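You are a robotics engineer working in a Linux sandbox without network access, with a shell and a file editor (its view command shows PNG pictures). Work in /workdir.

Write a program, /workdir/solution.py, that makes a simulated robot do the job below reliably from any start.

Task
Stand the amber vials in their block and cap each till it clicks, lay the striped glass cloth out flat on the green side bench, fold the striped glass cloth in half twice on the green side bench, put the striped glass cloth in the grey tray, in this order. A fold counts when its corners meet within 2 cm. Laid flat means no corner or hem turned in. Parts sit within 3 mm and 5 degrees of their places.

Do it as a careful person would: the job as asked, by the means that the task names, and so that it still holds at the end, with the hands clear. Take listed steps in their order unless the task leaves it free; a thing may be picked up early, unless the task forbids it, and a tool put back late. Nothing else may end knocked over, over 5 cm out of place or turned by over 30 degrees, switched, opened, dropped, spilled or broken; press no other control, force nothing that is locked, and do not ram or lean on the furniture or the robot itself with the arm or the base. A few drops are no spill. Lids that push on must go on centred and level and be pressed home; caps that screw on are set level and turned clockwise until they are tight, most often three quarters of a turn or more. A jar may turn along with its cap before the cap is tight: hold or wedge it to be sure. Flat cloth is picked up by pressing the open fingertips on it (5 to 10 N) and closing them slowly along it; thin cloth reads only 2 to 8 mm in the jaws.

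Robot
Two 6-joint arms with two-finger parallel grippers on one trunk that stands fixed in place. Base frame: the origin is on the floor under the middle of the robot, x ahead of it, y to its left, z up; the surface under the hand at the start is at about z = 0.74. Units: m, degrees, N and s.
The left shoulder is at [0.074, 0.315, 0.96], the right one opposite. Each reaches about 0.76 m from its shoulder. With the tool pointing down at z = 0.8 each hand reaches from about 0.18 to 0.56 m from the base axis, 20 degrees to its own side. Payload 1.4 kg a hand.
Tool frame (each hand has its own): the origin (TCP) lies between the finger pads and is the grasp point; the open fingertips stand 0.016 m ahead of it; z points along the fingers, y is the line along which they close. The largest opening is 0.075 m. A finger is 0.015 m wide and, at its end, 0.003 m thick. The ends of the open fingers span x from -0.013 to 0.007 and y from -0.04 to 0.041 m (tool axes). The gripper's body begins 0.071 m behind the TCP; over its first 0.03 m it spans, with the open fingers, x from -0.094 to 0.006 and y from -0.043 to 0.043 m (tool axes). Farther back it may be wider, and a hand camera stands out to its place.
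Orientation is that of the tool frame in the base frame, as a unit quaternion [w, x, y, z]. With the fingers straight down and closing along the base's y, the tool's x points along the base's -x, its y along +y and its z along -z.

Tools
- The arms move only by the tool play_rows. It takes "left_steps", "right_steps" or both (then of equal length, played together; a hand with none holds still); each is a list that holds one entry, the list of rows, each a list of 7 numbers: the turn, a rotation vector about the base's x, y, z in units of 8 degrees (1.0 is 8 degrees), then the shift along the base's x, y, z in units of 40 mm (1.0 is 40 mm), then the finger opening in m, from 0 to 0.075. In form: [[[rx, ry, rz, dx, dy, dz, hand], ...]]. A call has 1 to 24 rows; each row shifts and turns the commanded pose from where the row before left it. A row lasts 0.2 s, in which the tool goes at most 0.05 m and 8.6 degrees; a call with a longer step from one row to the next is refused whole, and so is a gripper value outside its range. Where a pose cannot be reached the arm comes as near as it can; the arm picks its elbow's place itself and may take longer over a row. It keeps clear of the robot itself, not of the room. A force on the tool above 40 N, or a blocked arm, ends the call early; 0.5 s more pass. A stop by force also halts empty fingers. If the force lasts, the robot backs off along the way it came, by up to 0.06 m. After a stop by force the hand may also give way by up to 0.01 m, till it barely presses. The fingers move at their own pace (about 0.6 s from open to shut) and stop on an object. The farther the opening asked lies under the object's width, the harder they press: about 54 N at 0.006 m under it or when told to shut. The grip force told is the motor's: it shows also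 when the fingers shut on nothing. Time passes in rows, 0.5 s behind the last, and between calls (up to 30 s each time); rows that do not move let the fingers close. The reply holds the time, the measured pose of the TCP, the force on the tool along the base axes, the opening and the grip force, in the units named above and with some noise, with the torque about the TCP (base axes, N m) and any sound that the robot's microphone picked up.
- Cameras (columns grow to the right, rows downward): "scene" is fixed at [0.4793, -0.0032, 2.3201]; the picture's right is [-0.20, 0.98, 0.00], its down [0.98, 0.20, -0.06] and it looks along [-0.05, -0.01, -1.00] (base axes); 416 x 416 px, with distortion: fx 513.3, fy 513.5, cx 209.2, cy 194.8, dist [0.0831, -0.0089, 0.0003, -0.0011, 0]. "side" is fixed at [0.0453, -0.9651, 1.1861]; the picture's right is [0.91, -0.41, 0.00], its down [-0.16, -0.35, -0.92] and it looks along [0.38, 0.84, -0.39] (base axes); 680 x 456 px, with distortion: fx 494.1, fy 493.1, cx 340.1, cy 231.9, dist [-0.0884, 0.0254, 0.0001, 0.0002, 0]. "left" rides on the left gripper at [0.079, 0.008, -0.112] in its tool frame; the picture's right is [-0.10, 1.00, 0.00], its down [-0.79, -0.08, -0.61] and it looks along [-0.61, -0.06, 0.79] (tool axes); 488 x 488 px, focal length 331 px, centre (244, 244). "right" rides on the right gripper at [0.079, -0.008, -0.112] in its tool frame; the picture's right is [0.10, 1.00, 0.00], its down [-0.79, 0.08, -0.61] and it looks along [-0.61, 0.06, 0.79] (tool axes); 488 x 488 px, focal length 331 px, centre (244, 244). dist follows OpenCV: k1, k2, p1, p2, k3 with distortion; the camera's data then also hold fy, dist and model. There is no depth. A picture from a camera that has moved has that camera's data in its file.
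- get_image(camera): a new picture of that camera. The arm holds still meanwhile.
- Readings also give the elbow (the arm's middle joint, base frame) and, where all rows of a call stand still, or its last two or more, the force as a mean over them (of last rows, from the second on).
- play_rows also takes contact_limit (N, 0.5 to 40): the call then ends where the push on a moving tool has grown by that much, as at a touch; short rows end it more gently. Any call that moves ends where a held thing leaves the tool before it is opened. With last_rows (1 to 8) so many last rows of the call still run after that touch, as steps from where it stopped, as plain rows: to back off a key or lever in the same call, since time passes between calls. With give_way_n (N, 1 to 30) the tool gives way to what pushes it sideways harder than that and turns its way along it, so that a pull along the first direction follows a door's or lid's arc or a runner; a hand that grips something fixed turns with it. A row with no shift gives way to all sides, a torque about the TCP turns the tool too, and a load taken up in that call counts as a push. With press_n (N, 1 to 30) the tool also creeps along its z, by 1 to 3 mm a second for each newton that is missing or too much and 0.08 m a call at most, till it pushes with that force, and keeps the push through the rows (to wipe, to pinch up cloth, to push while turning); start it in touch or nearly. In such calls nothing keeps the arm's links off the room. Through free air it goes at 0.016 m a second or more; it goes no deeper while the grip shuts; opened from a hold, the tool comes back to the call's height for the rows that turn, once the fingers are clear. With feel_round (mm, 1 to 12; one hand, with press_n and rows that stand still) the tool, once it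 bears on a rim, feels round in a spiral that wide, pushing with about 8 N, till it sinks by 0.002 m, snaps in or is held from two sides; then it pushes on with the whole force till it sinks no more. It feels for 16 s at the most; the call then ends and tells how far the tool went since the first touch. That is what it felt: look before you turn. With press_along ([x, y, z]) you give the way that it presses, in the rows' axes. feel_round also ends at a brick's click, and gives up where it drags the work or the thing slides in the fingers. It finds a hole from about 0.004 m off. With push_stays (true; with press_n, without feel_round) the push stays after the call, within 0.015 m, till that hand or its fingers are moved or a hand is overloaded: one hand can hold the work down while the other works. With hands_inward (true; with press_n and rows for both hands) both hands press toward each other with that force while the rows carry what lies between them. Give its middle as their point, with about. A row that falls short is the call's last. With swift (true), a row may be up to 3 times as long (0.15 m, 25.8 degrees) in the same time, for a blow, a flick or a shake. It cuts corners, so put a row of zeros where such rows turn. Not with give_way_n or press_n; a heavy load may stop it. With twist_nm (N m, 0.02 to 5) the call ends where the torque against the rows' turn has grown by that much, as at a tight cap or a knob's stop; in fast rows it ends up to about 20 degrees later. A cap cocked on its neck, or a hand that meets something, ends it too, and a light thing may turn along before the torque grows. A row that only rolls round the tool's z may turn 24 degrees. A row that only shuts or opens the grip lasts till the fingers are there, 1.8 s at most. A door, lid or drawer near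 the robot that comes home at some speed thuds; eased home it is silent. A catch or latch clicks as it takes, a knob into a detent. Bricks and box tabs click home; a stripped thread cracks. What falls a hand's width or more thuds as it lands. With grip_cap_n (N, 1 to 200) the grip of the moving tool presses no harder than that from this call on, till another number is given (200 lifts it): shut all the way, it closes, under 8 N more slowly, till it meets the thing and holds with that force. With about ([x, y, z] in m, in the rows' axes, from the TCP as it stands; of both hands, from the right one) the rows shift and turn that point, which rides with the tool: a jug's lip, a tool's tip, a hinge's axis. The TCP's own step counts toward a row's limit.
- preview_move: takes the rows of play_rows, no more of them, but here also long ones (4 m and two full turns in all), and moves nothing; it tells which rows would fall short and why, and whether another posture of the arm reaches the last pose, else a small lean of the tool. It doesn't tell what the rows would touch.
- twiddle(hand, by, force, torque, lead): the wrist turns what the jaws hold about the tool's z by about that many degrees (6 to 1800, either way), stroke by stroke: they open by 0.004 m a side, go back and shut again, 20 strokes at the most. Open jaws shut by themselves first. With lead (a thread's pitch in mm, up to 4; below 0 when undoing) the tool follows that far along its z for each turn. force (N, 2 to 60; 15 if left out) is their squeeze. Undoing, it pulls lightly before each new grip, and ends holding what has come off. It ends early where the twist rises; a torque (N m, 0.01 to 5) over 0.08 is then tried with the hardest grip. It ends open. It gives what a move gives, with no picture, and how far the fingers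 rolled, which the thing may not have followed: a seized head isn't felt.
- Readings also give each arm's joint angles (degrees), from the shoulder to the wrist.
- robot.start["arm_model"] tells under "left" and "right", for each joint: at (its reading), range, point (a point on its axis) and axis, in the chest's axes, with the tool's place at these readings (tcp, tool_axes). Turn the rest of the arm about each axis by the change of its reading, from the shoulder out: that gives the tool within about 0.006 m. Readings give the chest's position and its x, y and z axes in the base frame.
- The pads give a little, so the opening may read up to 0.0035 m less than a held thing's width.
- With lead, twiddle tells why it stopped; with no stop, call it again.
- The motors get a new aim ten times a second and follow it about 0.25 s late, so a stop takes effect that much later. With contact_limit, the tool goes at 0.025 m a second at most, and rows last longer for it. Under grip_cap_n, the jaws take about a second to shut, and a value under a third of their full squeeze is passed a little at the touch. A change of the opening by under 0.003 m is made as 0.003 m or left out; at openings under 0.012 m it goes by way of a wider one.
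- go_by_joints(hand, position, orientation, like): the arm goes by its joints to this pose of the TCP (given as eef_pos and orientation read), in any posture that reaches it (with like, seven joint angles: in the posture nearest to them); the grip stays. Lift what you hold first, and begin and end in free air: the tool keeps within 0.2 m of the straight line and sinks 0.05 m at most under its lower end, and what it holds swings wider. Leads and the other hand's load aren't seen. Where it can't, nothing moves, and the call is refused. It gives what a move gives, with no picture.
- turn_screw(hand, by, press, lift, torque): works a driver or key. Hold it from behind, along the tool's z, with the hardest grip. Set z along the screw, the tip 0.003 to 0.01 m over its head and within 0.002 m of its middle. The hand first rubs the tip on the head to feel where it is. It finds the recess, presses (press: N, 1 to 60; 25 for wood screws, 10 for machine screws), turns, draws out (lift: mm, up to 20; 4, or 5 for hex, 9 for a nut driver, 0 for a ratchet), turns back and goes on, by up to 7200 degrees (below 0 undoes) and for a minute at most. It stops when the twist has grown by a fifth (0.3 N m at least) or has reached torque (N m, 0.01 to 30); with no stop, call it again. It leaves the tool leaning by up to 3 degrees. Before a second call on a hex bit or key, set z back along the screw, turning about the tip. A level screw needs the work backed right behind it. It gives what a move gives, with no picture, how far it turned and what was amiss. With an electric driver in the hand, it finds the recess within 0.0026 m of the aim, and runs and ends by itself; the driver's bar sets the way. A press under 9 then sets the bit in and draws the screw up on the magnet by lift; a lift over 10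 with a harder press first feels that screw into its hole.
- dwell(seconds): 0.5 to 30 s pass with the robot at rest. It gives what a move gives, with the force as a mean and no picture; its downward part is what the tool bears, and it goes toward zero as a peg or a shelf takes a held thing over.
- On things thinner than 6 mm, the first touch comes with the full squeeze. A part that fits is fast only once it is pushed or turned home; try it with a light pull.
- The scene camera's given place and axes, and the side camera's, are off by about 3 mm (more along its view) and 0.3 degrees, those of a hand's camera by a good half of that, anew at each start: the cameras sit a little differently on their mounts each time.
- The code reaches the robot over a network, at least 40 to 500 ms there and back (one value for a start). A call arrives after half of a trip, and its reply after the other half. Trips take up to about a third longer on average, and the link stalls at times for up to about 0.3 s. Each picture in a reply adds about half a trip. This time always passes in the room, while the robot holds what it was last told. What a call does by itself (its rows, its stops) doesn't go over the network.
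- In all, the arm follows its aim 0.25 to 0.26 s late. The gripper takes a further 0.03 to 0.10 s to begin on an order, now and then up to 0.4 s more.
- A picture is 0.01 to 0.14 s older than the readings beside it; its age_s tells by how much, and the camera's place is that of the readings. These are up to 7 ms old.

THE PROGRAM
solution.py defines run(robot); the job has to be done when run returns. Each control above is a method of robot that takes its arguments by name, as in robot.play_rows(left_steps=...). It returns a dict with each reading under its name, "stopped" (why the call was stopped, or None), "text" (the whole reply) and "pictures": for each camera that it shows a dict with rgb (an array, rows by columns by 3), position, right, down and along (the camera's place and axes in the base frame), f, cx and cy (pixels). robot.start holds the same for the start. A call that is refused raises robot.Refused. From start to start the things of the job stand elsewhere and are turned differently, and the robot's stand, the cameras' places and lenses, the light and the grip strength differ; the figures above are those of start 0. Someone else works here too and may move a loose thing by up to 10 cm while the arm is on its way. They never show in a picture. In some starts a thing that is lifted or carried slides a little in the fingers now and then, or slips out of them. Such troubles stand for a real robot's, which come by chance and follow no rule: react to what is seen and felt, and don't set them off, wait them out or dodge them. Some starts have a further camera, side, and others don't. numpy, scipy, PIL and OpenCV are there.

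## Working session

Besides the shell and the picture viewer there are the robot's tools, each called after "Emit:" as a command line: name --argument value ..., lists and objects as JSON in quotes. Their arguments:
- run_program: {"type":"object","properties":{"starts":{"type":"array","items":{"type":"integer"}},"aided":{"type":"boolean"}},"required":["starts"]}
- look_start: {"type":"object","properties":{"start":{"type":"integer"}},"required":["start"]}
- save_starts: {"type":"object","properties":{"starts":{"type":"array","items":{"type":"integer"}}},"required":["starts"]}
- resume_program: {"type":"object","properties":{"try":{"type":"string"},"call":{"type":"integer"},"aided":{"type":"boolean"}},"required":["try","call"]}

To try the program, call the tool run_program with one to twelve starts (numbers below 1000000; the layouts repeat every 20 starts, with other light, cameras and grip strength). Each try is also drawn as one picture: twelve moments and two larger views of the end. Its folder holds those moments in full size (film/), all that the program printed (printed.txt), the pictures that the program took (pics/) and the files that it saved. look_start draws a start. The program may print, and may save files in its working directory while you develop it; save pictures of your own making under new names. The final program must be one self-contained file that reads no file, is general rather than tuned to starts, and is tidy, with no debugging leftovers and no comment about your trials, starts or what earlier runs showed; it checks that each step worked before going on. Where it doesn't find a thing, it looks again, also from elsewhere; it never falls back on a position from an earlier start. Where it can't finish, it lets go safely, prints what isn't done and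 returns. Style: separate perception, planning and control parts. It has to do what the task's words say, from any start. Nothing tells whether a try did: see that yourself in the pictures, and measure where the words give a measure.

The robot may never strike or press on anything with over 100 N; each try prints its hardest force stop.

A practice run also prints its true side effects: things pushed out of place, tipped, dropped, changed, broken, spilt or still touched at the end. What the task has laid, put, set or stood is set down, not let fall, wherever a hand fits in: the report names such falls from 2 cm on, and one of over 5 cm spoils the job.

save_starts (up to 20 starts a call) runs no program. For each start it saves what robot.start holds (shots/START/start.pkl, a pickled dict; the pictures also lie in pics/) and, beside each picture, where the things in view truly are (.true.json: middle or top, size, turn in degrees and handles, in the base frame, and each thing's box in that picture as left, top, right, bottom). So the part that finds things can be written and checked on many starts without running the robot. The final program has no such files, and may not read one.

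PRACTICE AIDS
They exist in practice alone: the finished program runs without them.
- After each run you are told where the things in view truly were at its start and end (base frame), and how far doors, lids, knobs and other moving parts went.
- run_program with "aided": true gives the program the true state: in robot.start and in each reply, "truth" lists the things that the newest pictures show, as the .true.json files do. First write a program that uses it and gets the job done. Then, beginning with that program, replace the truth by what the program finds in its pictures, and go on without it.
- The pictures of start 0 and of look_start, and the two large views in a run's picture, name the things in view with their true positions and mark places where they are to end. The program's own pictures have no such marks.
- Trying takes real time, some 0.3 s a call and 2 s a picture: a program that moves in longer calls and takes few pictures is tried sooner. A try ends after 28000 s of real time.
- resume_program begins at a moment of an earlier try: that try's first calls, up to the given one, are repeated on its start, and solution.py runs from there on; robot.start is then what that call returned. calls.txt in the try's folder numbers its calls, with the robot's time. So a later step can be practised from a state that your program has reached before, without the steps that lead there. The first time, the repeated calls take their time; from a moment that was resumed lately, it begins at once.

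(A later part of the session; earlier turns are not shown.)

View /workdir/dev/m0.png

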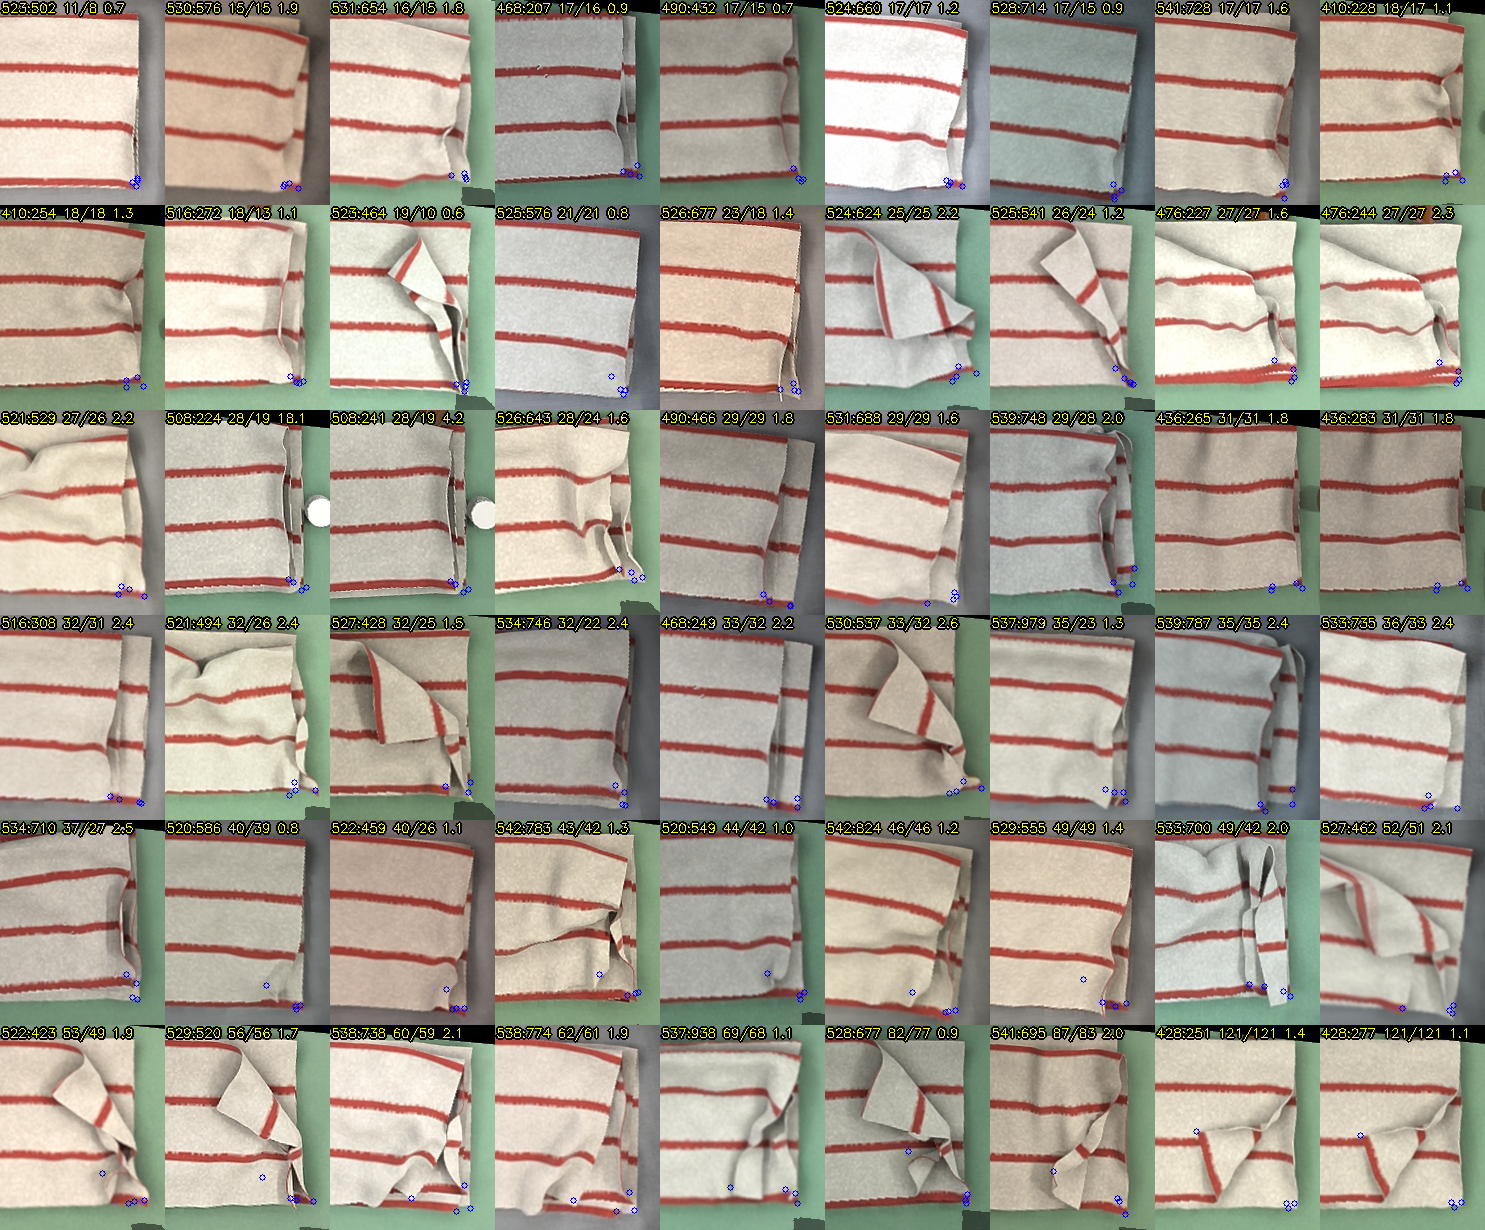

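```bash
cd /workdir; wc -l src/*.py dev/x_log.py dev/e32.py dev/e33.py; cat src/e_ucloth.py
```

```text
   214 src/a_geom.py
   165 src/b_cam.py
   220 src/b_survey.py
   146 src/b_things.py
   250 src/b_ucloth.py
   152 src/c_plan.py
   317 src/c_uplan.py
   169 src/d_ctrl.py
   167 src/d_ucloth.py
   373 src/e_job.py
   459 src/e_ucloth.py
   100 dev/x_log.py
    32 dev/e32.py
    76 dev/e33.py
  2840 total


# =====================================================================================================
# The job: making room for the cloth
# =====================================================================================================

OPT = dict(nip=0.06, margin=0.01, press=13.0, ahead=0.0, full=0.485, bias=0.008, over=0.08, top=0.036, span=0.03, skim=0.005, inside=0.01, iron=10.0, lean1=22, wide1=0.05, slack=1.0, roll=58.0, drift=0.005, under=0.016,
           path=((0.25, 0.076, 25), (0.5, 0.12, 60), (0.72, 0.1, 85), (0.92, 0.045, 62), (1, 0.011, 55)))


class Mover:
    """Slides the tray or the block along the bench, and back again."""

    def __init__(self, tips, mark, hand):
        self.tips, self.arms, self.model, self.hand = tips, tips.arms, tips.arms.model[hand], hand
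        self.mark, self.home = mark, None
        if hand == "right":
            self.name, self.size, self.top = "tray", TRAY_SIZE, TRAY_TOP - 0.01
            self.handle, self.heading, self.width = vec(0, TRAY_SIZE[1] / 2 - 0.003, BENCH_Z + 0.012), 0.0, 0.003
        else:
            self.name, self.size, self.top = "block", BLOCK_SIZE, BLOCK_TOP
            self.handle, self.heading, self.width = vec(0, 0, BENCH_Z + 0.007), -90.0, BLOCK_SIZE[0]

    def rim(self):
        return self.mark.placed(rectangle(self.size, self.top, 0.01, 0.0)[0])

    def fits(self, view):
        view = copy.copy(view)
        view.clear = view.clear.copy()
        if self.name == "block":
            hide_vials(view, self.mark)
        return self.mark.follow(view, (14, 8, 4, 2)) > 0.5

    def find(self):
        """Looks where it stands now."""
        mark, before = self.mark, self.mark.pose
        for turn in (0, 30, -30):
            pose = gaze(self.model, at_height(before, self.top), 0.2 + 0.8 * max(self.size), turn, 0, 130)
            if pose is None:
                continue
            self.tips.go({self.hand: pose})
            view = self.arms.picture(self.hand)
            for start in (before, None):
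                mark.pose = find_box(view, self.size, self.top, np.degrees(before[2]) + np.arange(-90, 90, 5))[1] if start is None else start
                if mark.pose is not None and self.fits(view):
                    note(self.name, mark.pose, turn, start is None)
                    return
        mark.pose = before
        raise Trouble("the %s was not found" % self.name)

    def slide(self, goal):
        arms, hand, wide = self.arms, self.hand, min(self.width + 0.027, OPEN)
        share, poses = plan_slide(self.model, self.mark, self.handle, self.heading, goal)
        if poses is None:
            raise Trouble("the %s is out of reach" % self.name)
        self.tips.go({hand: (poses[0][0] + 0.035 * UP, poses[0][1])}, wide)
        arms.settle(hand, within=0.002)
        stopped = arms.move(hand, *poses[0], speed=0.04)
        if not stopped and arms.pose(hand)[0][2] < poses[0][0][2] + 0.008:
            arms.send({hand: [(*arms.told[hand], opening) for opening in (*np.linspace(wide, self.width, 4), 0, 0)]})
            note("  rim", arms.opening(hand))
            if arms.opening(hand) > max(self.width - 0.005, 0.0005):
                arms.through([{hand: pose} for pose in poses[1:]], speed=0.06)
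            arms.relax(hand)
            arms.hold({hand: wide}, rows=2)
        arms.move(hand, *moved(self.model, arms.goal[hand], 0.07 * UP), speed=0.08)
        self.mark.pose = self.mark.pose + share * (goal - self.mark.pose)

    def bring(self, goal):
        self.home = self.mark.pose if self.home is None else self.home
        for slack in (1.0, 1.0, 1.0, 1.3, 1.6, 2.0):
            if norm((self.mark.pose - goal) / (0.015, 0.012, 0.08)) < slack:
                return
            if slack < 2:
                self.slide(goal)
                self.find()
        raise Trouble("the %s could not be moved" % self.name)

    def put_back(self):
        if self.home is not None:
            self.find()
            self.bring(self.home)


# =====================================================================================================
# The job: the cloth
# =====================================================================================================

class ClothWork:
    """Spreads the cloth, folds it twice and puts it in the tray."""

    STEPS = ("lay the cloth flat", "fold the cloth once", "fold the cloth twice", "put the cloth in the tray")
    TIME_ALLOWED = 1800.0

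    def __init__(self, place):
        self.arms, self.survey, self.models = place.arms, place.survey, place.models
        self.tips = Fingertips(self.arms)
        self.tray, self.block = Mover(self.tips, self.survey.tray, "right"), Mover(self.tips, self.survey.block, "left")
        self.edge = self.survey.bench.pose[0]
        self.centre = vec(max(self.edge + 0.025, 0.28) + CLOTH_WIDTH / 2, max(self.survey.ends[0] + 0.51, 0.02), BENCH_Z)
        self.crease = vec(max(self.edge + 0.03, 0.3), 0.1, BENCH_Z)
        self.began, self.done, self.trailed = self.arms.reading["t"], dict.fromkeys(self.STEPS, False), 0

    def spot(self, ahead=0.0, left=0.0, height=0.0):
        """A point measured from the middle of the cloth's place."""
        return self.centre + (ahead, left, height)

    def make_room(self):
        """Slides the block and the tray out of the cloth's place."""
        tray, block, ends = self.survey.tray, self.survey.block, self.survey.ends
        self.tips.park(*HANDS)
        if self.block.home is None and self.block.rim()[:, 1].min() < 0.44:
            self.block.find()
            yaw = -np.radians(nearest_heading(self.models["left"], block.pose, -90))
            self.block.bring(vec(0.59, min(ends[1] - 0.07, 0.43), yaw))
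            self.tips.park("left")
        self.tray.find()
        goal = vec(max(self.edge + 0.18, 0.44), max(self.centre[1] - 0.47, ends[0] + 0.105), 0)
        if self.tray.rim()[:, 1].max() > goal[1] + TRAY_SIZE[1] / 2 + 0.01 or norm((tray.pose - goal) / (0.05, 0.1, 0.3)) > 1:
            self.tray.bring(goal)

    def room(self):
        posts = [(x, y, 0.026, VIAL_TOP) for x, y, _ in self.survey.block.placed(hole_centres())]
        return Room(posts + [(x, y, 0.004, TRAY_TOP) for x, y, _ in self.tray.rim()], self.survey)

    def nearer_hand(self, point):
        return min(HANDS, key=lambda hand: self.models[hand].distance(point))

    def views(self, targets, rest=1):
        """Pictures from above of {hand: point}."""
        poses = {h: gaze(self.models[h], p, 0.42, -self.models[h].radial(p), 0, 110) for h, p in targets.items()}
        poses = {hand: pose for hand, pose in poses.items() if pose is not None}
        if poses:
            self.tips.go(poses)
            self.arms.hold(dict.fromkeys(poses, OPEN), rows=rest)
        return [self.arms.picture(hand) for hand in poses]

    def look(self, hand=None):
        """Maps the cloth, looking on where its outline runs out of sight or where it is not found.

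        Both hands look over the cloth's place; the left one alone over the folded cloth, the right one alone into the tray."""
        if hand is None:
            stations = [{h: self.spot(ahead, 0.17 * SIDE[h]) for h in HANDS} for ahead in (-0.11, 0.09)]
        else:
            self.tips.park(other(hand))
            middle = self.crease + 0.075 * AHEAD if hand == "left" else at_height(self.survey.tray.pose, BENCH_Z)
            stations = [{hand: middle + way * (0.14 if hand == "left" else 0.06) * LEFT} for way in (1, -1)]
        views = self.views(stations[0], 7) + self.views(stations[1], 1 if hand is None else 3)
        elsewhere = [at_height(self.survey.tray.pose, BENCH_Z), self.spot(0, 0.45), self.spot(-0.22), self.spot(0.25)]
        for _ in range(6):
            seen = ClothMap(views, self.survey)
            if not seen.found() or self.survey.tray.covers(seen.outline, TRAY_SIZE, 0.015).sum() > 25:
                seen = ClothMap(views, self.survey, in_tray=True)
            unseen = seen.unseen_rim() if seen.found() else []
            if seen.found() and len(unseen) < 8 or not seen.found() and not elsewhere:
                break
            target = unseen[len(unseen) // 2] if seen.found() else elsewhere.pop(0)
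            hand = self.nearer_hand(target)
            self.tips.park(other(hand))
            views += self.views({hand: target}, 4)
        show(seen, "look", views)
        if not seen.found():
            raise Trouble("the cloth was not found")
        quad = Quad(seen); tell_quad(quad)
        return quad

    # ----- spreading -----

    def lay(self, paths, speed=0.2):
        """Takes the hanging cloth to the start of the paths, lets it come to rest and lays it."""
        self.tips.carry({h: shifted(path[0], 0.01 * UP) for h, path in paths.items()}, speed=0.12)
        self.arms.hold(dict.fromkeys(paths, 0.0), rows=4)
        self.tips.carry(*[dict(zip(paths, places)) for places in zip(*paths.values())][1:], speed=speed)

    def trail(self, hand, heading, low):
        """Lets the cloth hang from one hand and draws it along, slowly sinking, so that its lowest tip trails on the bench."""
        tips, path = self.tips, plan_trail(self.models[hand], SIDE[hand], heading, self.edge, low)
        tips.park(other(hand))
        lifted = vec(*at_height(tips.tip(hand), max(tips.tip(hand)[2], BENCH_Z + 0.3)), tips.angles[hand][0], 0, 0)
        tips.carry({hand: lifted}, {hand: shifted(path[0], 0.15 * unit(at_height(path[-1] - path[0], 0)) + 0.035 * UP)})
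        self.lay({hand: path}, 0.16)
        return path[-1][:3], unit(at_height(path[-1] - path[0], 0))

    def find_tail(self, hand, held, way):
        """The hindmost tip of the cloth that trails from the other hand, or None."""
        target = at_height(held, BENCH_Z) - 0.26 * way
        for _ in range(3):
            views = self.views({hand: target}, 6)
            seen = ClothMap(views, self.survey); show(seen, "tail", views)
            if not seen.found():
                return None
            tip = min(seen.tips, key=lambda tip: tip.point @ way - 0.03 * tip.is_corner())
            if norm(tip.point - target) < 0.11:
                return tip
            target = tip.point
        return None

    def take_tail(self, hand, heading, low):
        """Trails the cloth from the other hand till its lowest corner lies open, and pinches that. Tells the heading to hold it with."""
        for least_match, held_with in ((0.4, heading), (-np.inf, 0.0), (-np.inf, heading), (-np.inf, 0.0)):
            tip = self.find_tail(hand, *self.trail(other(hand), held_with, low))
            note("  tail", low, tip and (np.round(tip.point * 1e3), round(tip.match, 2)))
            if tip is not None and tip.match > least_match:
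                taken_with = self.take_tip(hand, tip, tip.inward)
                if taken_with is not None:
                    return taken_with
        raise Trouble("the trailing corner was not caught")

    def take_tip(self, hand, tip, way):
        """Pinches a tip while the other hand holds on. Tells the heading that turns this way toward that hand, or None."""
        turn = wrap(-90 * SIDE[hand] - bearing(way))
        place = plan_pinch(self.models[hand], self.room(), tip.point + 0.028 * tip.inward, bearing(tip.inward), turn)[1]
        try:
            self.tips.pinch({hand: place}, 0.045)
        except Trouble as trouble:
            note("TROUBLE tip", trouble)
            self.tips.release(hand)
            return None
        return place[3] + turn

    def take_upper_hem(self, headings):
        """From the two ends of the laid diagonal, changes one hand over to the far end of the long hem that lies on top.

        Tells the headings to hold that hem with, or None if the corner was not caught."""
        tips, holder = self.tips, ClothMap([self.arms.picture("scene")], self.survey).upper_hem_holder()
        hand, held = other(holder), at_height(tips.tip(holder), BENCH_Z)
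        note("  keep", holder)
        tips.release(hand)
        for _ in range(2):
            views = self.views({hand: held + 0.42 * direction(-57 * SIDE[holder])}, 6)
            seen = ClothMap(views, self.survey); show(seen, "apex", views)
            corner = seen.end_of_upper_hem(held)
            note("  apex", corner and (np.round(corner.point * 1e3), round(corner.match, 2)))
            taken_with = None if corner is None else self.take_tip(hand, corner, corner.long)
            if taken_with is not None:
                return {hand: taken_with, holder: headings[holder] - 40 * SIDE[holder]}
        tips.release(holder)
        return None

    def hang(self, grasp, places, wide):
        """Pinches the cloth, passes it from hand to hand by its lowest tip till two opposite corners are held, and lays it."""
        tips, (holder,) = self.tips, places
        headings, by_corner = {holder: places[holder][3] + grasp.turn(holder)}, grasp.tips[holder].match > 0.35
        tips.park(other(holder))
        tips.pinch(places, wide + 0.005)
        for passes_left in (2, 1, 0):
            headings[other(holder)] = self.take_tail(other(holder), headings[holder], 0.42 if by_corner else 0.34)
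            apart = self.stretch(0.42, headings)
            if apart > OPT["full"] or not passes_left:
                break
            tips.carry(self.pair(self.spot(-0.03, 0, 0.5), 0.24, headings))
            tips.release(holder)
            holder, by_corner = other(holder), True
        self.lay_down(self.pair(self.spot(0.02 - CLOTH_WIDTH / 2, -0.02), apart, headings), -AHEAD, 0.31 if apart < 0.47 else 0.26)
        headings = self.take_upper_hem(headings)
        if headings is not None:
            self.lay_by_hem(headings, -1, 0.045)

    def pair(self, centre, apart, headings, tilt=0.0):
        return {h: turned(self.models[h], centre + SIDE[h] * apart / 2 * LEFT, headings[h], tilt) for h in HANDS}

    def stretch(self, height, headings):
        """Lifts the cloth with both hands and parts them until it is taut. Tells how far apart they then are."""
        tips, centre, apart = self.tips, self.spot(-0.03, 0, height), max(self.tips.apart() - 0.025, 0.23)
        tips.carry(self.pair(centre, apart, headings))
        while tips.apart() > apart - 0.014 and apart < 0.6:
            apart += 0.025
            tips.carry(self.pair(centre, apart, headings))
        note("  taut %.3f %.3f" % (apart, tips.apart()))
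        return tips.apart()

    def lay_down(self, ends, way, top, speed=0.2, lean=0.0):
        """Lays what hangs from the hands, with as long a run as the arms and the bench allow."""
        farthest = min(0.76, self.edge + BENCH_DEPTH - 0.05)
        for run in np.arange(top + 0.17, 0.1, -0.015):
            paths = {h: plan_lay(end, way, top, run, lean) for h, end in ends.items()}
            if all(0.21 < path[0][0] < farthest and reachable(self.models[h], [shifted(path[0], 0.01 * UP)] + path)
                   for h, path in paths.items()):
                break
        note("  lay", way[0], "top %.3f run %.3f" % (top, run))
        self.lay(paths, speed)

    def spread_by(self, grasp, places, wide):
        self.tips.pinch(places, wide)
        self.lay_by_hem({h: places[h][3] + grasp.turn(h) for h in HANDS}, grasp.side, wide)

    def lay_by_hem(self, headings, side, wide):
        """Stretches the long hem that is held, and lays the cloth so that it trails beyond it (side 1) or before it (-1)."""
        tips = self.tips
        tips.carry({h: shifted(tips.place(h), 0.06 * UP + 0.008 * unit(tips.tip(other(h)) - tips.tip(h))) for h in HANDS})
        apart = self.stretch(0.36, headings)
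        self.lay_down(self.pair(self.spot(side * (0.02 - CLOTH_WIDTH / 2)), apart + 0.012, headings), -side * AHEAD, 0.31)
        tips.smooth_out(HANDS, wide)
        self.trailed = side

    def smooth_corner(self, corner, outward):
        """Strokes a corner outward, as nearly along its diagonal as the hand can."""
        hand = self.nearer_hand(corner)
        self.tips.park(other(hand))
        for turn in (0, 12, -12, 25, -25):
            stroke = Stroke(self.models[hand], self.room(), corner - OPT["inside"] * outward, direction(bearing(outward) + turn))
            if stroke.place is not None:
                return self.tips.stroke(hand, stroke, 0.004, 7, 4, 0.016)
        raise Trouble("the corner is out of reach")

    def spread(self):
        """Works on the cloth until it lies flat, or until time is up and it at least lies open."""
        plan = SpreadPlan(self.models)
        while True:
            quad = self.look()
            if plan.is_done(quad) or self.lateness() > 1 and quad.is_open():
                return quad
            corner = plan.stuck_corner(quad)
            if corner is not None:
                vary("iron", corner)
                self.attempt(self.smooth_corner, *quad.true_corner(corner))
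                continue
            choice = plan.choose(quad, self.room())
            if choice is None or self.lateness() > 1.3:
                raise Trouble("the cloth could not be laid flat")
            (grasp, places), self.trailed = choice, 0
            vary("edge" if grasp.side else "hang", grasp)
            if self.attempt(self.spread_by if grasp.side else self.hang, grasp, places, plan.wide):
                plan.worked(grasp, self.trailed)
            else:
                plan.failed(grasp)

    # ----- folding and putting away -----

    def fold_lengthwise(self, quad):
        """Lifts the cloth by the middles of its short hems and lays it down doubled, the crease toward the robot."""
        tips, wide, middles = self.tips, OPT["wide1"], {h: quad.hem_middle(SIDE[h]) for h in HANDS}
        places = {h: bench_place(self.models[h], point + 0.02 * inward, bearing(inward)) for h, (point, inward) in middles.items()}
        note("  midline", [np.round(middles[h][0][:2] * 1e3).tolist() for h in HANDS])
        tips.pinch(places, wide)
        hang, apart = (CLOTH_WIDTH - wide) / 2, norm((places["left"] - places["right"])[:3]) + 0.004
        ends = self.pair(self.crease, apart, {h: -90 * SIDE[h] for h in HANDS}, PINCH_TILT)
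        tips.carry({h: shifted(tips.place(h), (hang + 0.02) * UP) for h in HANDS}, speed=0.1)
        truth("turned", None)
        self.lay_down(ends, -AHEAD, hang + 0.008, 0.12, OPT["lean1"])
        tips.release(*HANDS)

    def fold_across(self, quad):
        """Nips the right end of the doubled cloth and lays it on the left end, looking on the way where that has got to."""
        tips, hand, (edge, inward), (hem, back) = self.tips, "left", quad.end(-1, OPT["ahead"]), quad.end(1, OPT["ahead"])
        nip = Nip(self.models[hand], edge, inward)
        tips.pinch({hand: nip.place}, nip.wide, OPT["press"], nip.sweep)
        start = shifted(nip.place, nip.sweep)
        end = vec(*(hem + (nip.depth - OPT["bias"]) * back), bearing(-back) - 90, start[4], 0)
        note("  nip", np.round(edge * 1e3), np.round(hem * 1e3), np.round(start, 3), np.round(end, 3)); mark_places({0: end})
        *path, last = plan_turnover(start, end)
        tips.carry(*[{hand: place} for place in path[:2]], speed=0.12)
        tips.carry(*[{hand: place} for place in path[2:]], speed=0.1)
        self.arms.settle(hand, within=0.002)
        offset = edge_offset(self.arms.picture(hand), hem, back)
        truth("over", hand); note("  offset %.1f" % (offset * 1e3))
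        tips.carry({hand: shifted(last, 0.5 * offset * back + 0.004 * AHEAD)}, speed=0.1)
        self.arms.settle(hand, within=0.002)
        truth("laid", hand); note("  at", np.round((tips.tip(hand) - end[:3]) * 1e3))
        tips.release(hand)

    def stow(self, quad):
        """Brings the tray beside the folded cloth, takes the cloth by its last crease and draws it into the tray."""
        tips, hand, (edge, inward) = self.tips, "right", quad.end(-1)
        tips.park(other(hand))
        self.tray.find()
        self.tray.bring(vec(quad.centre[0], edge[1] - 0.15 - TRAY_SIZE[0] / 2, np.pi / 2))
        tips.scoop(hand, Scoop(self.models[hand], edge, inward))
        path = [{hand: place} for place in plan_stow(self.survey.tray)]
        tips.carry(*path[:2], speed=0.08)
        truth("carried", hand)
        tips.carry(*path[2:], speed=0.08)
        truth("laid", hand)
        tips.release(hand)

    def is_stowed(self, quad):
        return self.survey.tray.covers(quad.seen.outline, TRAY_SIZE, 0.0).all()

    # ----- the whole -----

    def lateness(self):
        """How much of the time allowed for the cloth has passed."""
        return (self.arms.reading["t"] - self.began) / self.TIME_ALLOWED

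    def attempt(self, step, *arguments):
        """Does a step, and lets go safely if it does not work. Tells whether it did."""
        try:
            step(*arguments)
        except Trouble as trouble:
            note("TROUBLE", trouble)
            self.let_go()
            return False
        return True

    def repeat(self, step, quad, as_before):
        """Does a step and looks at the result, again as long as the cloth lies as before."""
        for _ in range(3):
            vary(step.__name__, None)
            self.attempt(step, quad)
            quad = self.look("right" if step == self.stow else "left")
            if not as_before(quad):
                break
        return quad

    def is_good(self, quad, times):
        """Whether a fold is good enough to go on with; once time is up, any is."""
        note("  mismatch %.2f" % quad.mismatch(times))
        return quad.is_folded(times) and (quad.mismatch(times) < OPT["slack"] or self.lateness() > 1)

    def work_through(self):
        """One go at all the steps. It ends at the first that did not come out well."""
        done = self.done = dict.fromkeys(self.STEPS, False)
        self.make_room()
        quad = self.spread()
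        done[self.STEPS[0]] = quad.is_flat(0.55)
        quad = self.repeat(self.fold_lengthwise, quad, lambda quad: quad.is_flat(0.55))
        if not self.is_good(quad, 1):
            return
        done[self.STEPS[1]] = quad.mismatch(1) < 1.5
        quad = self.repeat(self.fold_across, quad, lambda quad: quad.is_folded(1) and quad.mismatch(1) < 1.5)
        if not self.is_good(quad, 2):
            return
        quad = self.repeat(self.stow, quad, lambda quad: quad.is_folded(2) and not self.is_stowed(quad))
        done[self.STEPS[2]] = quad.mismatch(2) < 1.5
        done[self.STEPS[3]] = self.is_stowed(quad) and self.is_good(quad, 2)

    def run(self):
        for _ in range(12):
            self.attempt(self.work_through)
            if self.done[self.STEPS[3]] or self.lateness() > 1.15:
                break
        for mover in (self.tray, self.block):
            self.done["put the %s back" % mover.name] = any(self.attempt(self.put_back, mover) for _ in range(2))

    def put_back(self, mover):
        self.tips.park(*HANDS)
        mover.put_back()

    def let_go(self):
        """After a step that did not work: lays down what is held, and frees the hands."""
        arms, tips = self.arms, self.tips
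        holders, shut = [hand for hand in HANDS if tips.holds(hand)], [hand for hand in HANDS if arms.jaws[hand] == 0]
        if tips.apart() < 0.26:
            tips.part()
        try:
            if holders and max(tips.tip(hand)[2] for hand in holders) < BENCH_Z + 0.05:
                tips.smooth_out(shut, 0.05)
            elif len(holders) == 1:
                end, way = self.trail(holders[0], -90 * SIDE[holders[0]], 0.34)
                tips.carry({holders[0]: vec(*at_height(end, BENCH_Z + 0.012), *tips.angles[holders[0]])})
            elif holders:
                pairs = [self.pair(self.spot(ahead, 0, height), max(tips.apart() - 0.02, 0.24), dict.fromkeys(HANDS, 0.0))
                         for ahead, height in ((-0.07, 0.35), (0.1, 0.015))]
                tips.carry(*pairs)
        except Trouble as trouble:
            note("TROUBLE in let_go", trouble)
        low = [hand for hand in HANDS if arms.jaws[hand] == 0]
        if low:
            tips.release(*low)
```

```bash
cd /workdir; cat src/d_ucloth.py
```

```text
class Fingertips:
    """Pinches cloth, carries it and lets it go."""

    def __init__(self, arms):
        self.arms, self.angles = arms, {hand: np.zeros(3) for hand in HANDS}

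    def place(self, hand):
        p, R = self.arms.goal[hand]
        return vec(*(p + R @ TIP), *self.angles[hand])

    def tip(self, hand):
        p, R = self.arms.pose(hand)
        return p + R @ TIP

    def apart(self):
        return norm(self.tip("left") - self.tip("right"))

    def holds(self, hand):
        return self.arms.jaws[hand] == 0 and self.arms.opening(hand) > 0.0002

    def through(self, stations, speed):
        stopped = self.arms.through(stations, speed=speed)
        if stopped:
            raise Trouble("the hands were stopped: " + stopped)

    def go(self, poses, jaws=OPEN):
        """Takes empty hands to {hand: pose}, well above all that is on the bench."""
        arms, height = self.arms, BENCH_Z + 0.12

        def high(hand, pose):
            return pose if pose[0][2] > height - 0.01 else moved(arms.model[hand], pose, (height - pose[0][2]) * UP)

        stations = [{h: high(h, arms.goal[h]) for h in poses if arms.goal[h][0][2] <= height - 0.01},
                    {h: (*high(h, pose), jaws) for h, pose in poses.items()},
                    {h: pose for h, pose in poses.items() if pose[0][2] <= height - 0.01}]
        self.through([station for station in stations if station], 0.22)

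    def park(self, *hands):
        self.go({hand: lookout(self.arms.model[hand], 45, 45) for hand in hands})

    def carry(self, *stops, speed=0.15):
        """Moves hands that hold the cloth through stops, each {hand: place}."""
        arms, hands = self.arms, list(stops[0])
        places = {h: np.array([self.place(h)] + [stop[h] for stop in stops]) for h in hands}
        steps = [np.diff(places[h], axis=0) for h in hands]
        seconds = np.max([np.maximum(np.linalg.norm(s[:, :3], axis=1) / speed, np.linalg.norm(s[:, 3:], axis=1) / 35)
                          for s in steps], axis=0)
        counts = np.maximum(np.ceil(seconds / ROW_TIME), 1).astype(int)
        poses = {h: plan_carry(arms.model[h], arms.goal[h], places[h], counts) for h in hands}
        if any(track is None for track in poses.values()):
            note(places)
            raise Trouble("a place is out of reach")
        self.angles.update({h: places[h][-1, 3:] for h in hands})
        stopped = arms.follow({h: [(p, R, 0.0) for p, R in poses[h]] for h in hands})
        if stopped:
            raise Trouble("the hands were stopped: " + stopped)
        if not all(map(self.holds, hands)):
            raise Trouble("the cloth slipped out of the fingers")

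    def over(self, places, height):
        """The poses at this height over {hand: place}."""
        poses = {h: exact_pose(place) for h, place in places.items()}
        return {h: (p + height * UP, R) if height < 0.021 else moved(self.arms.model[h], (p, R), height * UP)
                for h, (p, R) in poses.items()}

    def hover(self, places, wide):
        """Brings the open fingertips close over {hand: place}."""
        self.go(self.over(places, 0.05), wide)
        self.through([self.over(places, 0.015)], 0.1)
        self.arms.settle(*places, within=0.002)

    def rub(self, places, first, last, newtons, sweep=0 * UP):
        """Presses the fingertips down, slowly changes their opening, and lifts them a little.

        Two hands meanwhile move along the line between them, so that they neither pull nor push the cloth there."""
        arms, drift = self.arms, dict.fromkeys(places, sweep)
        for hand in places if len(places) > 1 else ():
            way = unit((places[other(hand)] - places[hand])[:3])
            drift[hand] = (first - last) / 2 * abs(direction(places[hand][3] + 90) @ way) * way
        done = 0.0
        for _ in range(3):
            poses = self.over({h: shifted(place, done * drift[h]) for h, place in places.items()}, -0.001)
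            stopped = arms.through([{h: (*pose, first + done * (last - first)) for h, pose in poses.items()}], speed=0.04)
            stopped = stopped or arms.push({h: -newtons * UP for h in places}, rows=2)
            note("  pressed", *[(h[0], np.round((self.tip(h) - places[h][:3]) * 1e3), np.round(places[h][3:5]), float(arms.force(h)[2])) for h in places])
            parts = np.r_[np.linspace(done, 1, int((1 - done) * abs(last - first) / 0.007) + 2)[1:], 1, 1, 1, 1]
            stopped = stopped or arms.send({h: [(arms.told[h][0] + (s - done) * drift[h], arms.told[h][1], first + s * (last - first))
                                                for s in parts] for h in places})
            if not stopped or "held thing" not in stopped:
                break
            done = max(np.clip((arms.opening(h) - first) / (last - first), 0, 1) for h in places)
            done = 1.0 if done > 0.75 else done
        if stopped:
            arms.hold(dict.fromkeys(places, last), rows=4)
        self.through([self.over({h: shifted(place, drift[h]) for h, place in places.items()}, 0.02)], 0.06)
        self.angles.update({h: place[3:] for h, place in places.items()})

    def pinch(self, places, wide, newtons=8.0, sweep=0 * UP):
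        if any(place is None for place in places.values()):
            raise Trouble("the cloth is out of reach")
        mark_places(places)
        self.hover(places, wide)
        self.rub(places, wide, 0.0, newtons, sweep)
        note("  lifted", *[(h[0], self.arms.opening(h)) for h in places])
        if not all(map(self.holds, places)):
            raise Trouble("the fingers did not catch the cloth")

    def stroke(self, hand, stroke, height, newtons, rows=3, closure=0.0):
        """Skims outward at this height and presses the fingertips down at the end."""
        arms, place = self.arms, {hand: stroke.place}
        before = {hand: shifted(stroke.place, -stroke.RUN_UP * stroke.way)}
        mark_places(place)
        self.hover(before, stroke.wide)
        self.through([self.over(before, height)], 0.04)
        arms.settle(hand, within=0.0015)
        low = self.tip(hand)[2]
        self.through([self.over(place, height)], 0.04)
        high = self.tip(hand)[2]
        self.through([self.over(place, 0.0)], 0.04)
        arms.push({hand: -newtons * UP}, rows=2)
        note("  skim %.1f %.1f" % (1e3 * (low - BENCH_Z), 1e3 * (high - BENCH_Z)), np.round((self.tip(hand) - stroke.place[:3]) * 1e3), np.round(stroke.place[3:5]))
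        openings = [stroke.wide - share * closure for share in (0.5, *[1] * rows, 0.5, 0, 0)]
        arms.send({hand: [(*arms.told[hand], opening) for opening in openings]})
        self.through([self.over(place, 0.02)], 0.06)

    def scoop(self, hand, scoop):
        """Slides one fingertip along the bench under a crease, and shuts the other on it."""
        arms, place, wide = self.arms, scoop.place, scoop.WIDE
        if place is None:
            raise Trouble("the cloth is out of reach")
        before = {hand: shifted(place, -scoop.RUN_UP * scoop.inward)}
        self.hover(before, wide)
        self.through([self.over(before, 0.001)], 0.04)
        arms.push({hand: -3 * UP}, rows=2)
        p, R = arms.told[hand]
        track = [(p + s * scoop.RUN_UP * scoop.inward, R, wide) for s in (0.25, 0.5, 0.75, 1, 1)]
        track += [(track[-1][0] - s * scoop.half + max(2 * s - 1, 0) * OPT['drift'] * scoop.inward, R, (1 - s) * wide) for s in (0.15, 0.3, 0.45, 0.6, 0.8, 1, 1, 1, 1)]
        if arms.send({hand: track}):
            arms.hold({hand: 0.0}, rows=4)
        self.through([self.over({hand: shifted(place, -scoop.half)}, 0.02)], 0.06)
        self.angles[hand] = place[3:]
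        note("  lifted", arms.opening(hand))
        if not self.holds(hand):
            raise Trouble("the fingers did not catch the cloth")

    def smooth_out(self, hands, wide):
        """Lets go of cloth that is held just over the bench, and draws out the pleat that the pinch made."""
        places = {h: bench_place(self.arms.model[h], at_height(self.place(h), BENCH_Z), *self.angles[h][:2]) for h in hands}
        if any(place is None for place in places.values()):
            return self.release(*hands)
        self.through([self.over(places, 0.008)], 0.06)
        self.rub(places, 0.0, wide, 5.0)

    def part(self):
        """Moves each hand out to its own side, away from the other."""
        for hand in HANDS:
            p, R = self.arms.told[hand]
            self.arms.send({hand: [(p + 0.045 * SIDE[hand] * LEFT + 0.01 * UP, R, self.arms.jaws[hand])]})
            self.arms.relax(hand)

    def release(self, *hands):
        """Opens the fingers and draws them back."""
        arms = self.arms
        arms.send({h: [(*arms.told[h], opening) for opening in (0.008, 0.016, 0.025)] for h in hands})
        arms.through([{h: moved(arms.model[h], arms.goal[h], 0.02 * UP - 0.035 * arms.goal[h][1][:, 2]) for h in hands}], speed=0.1)
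```

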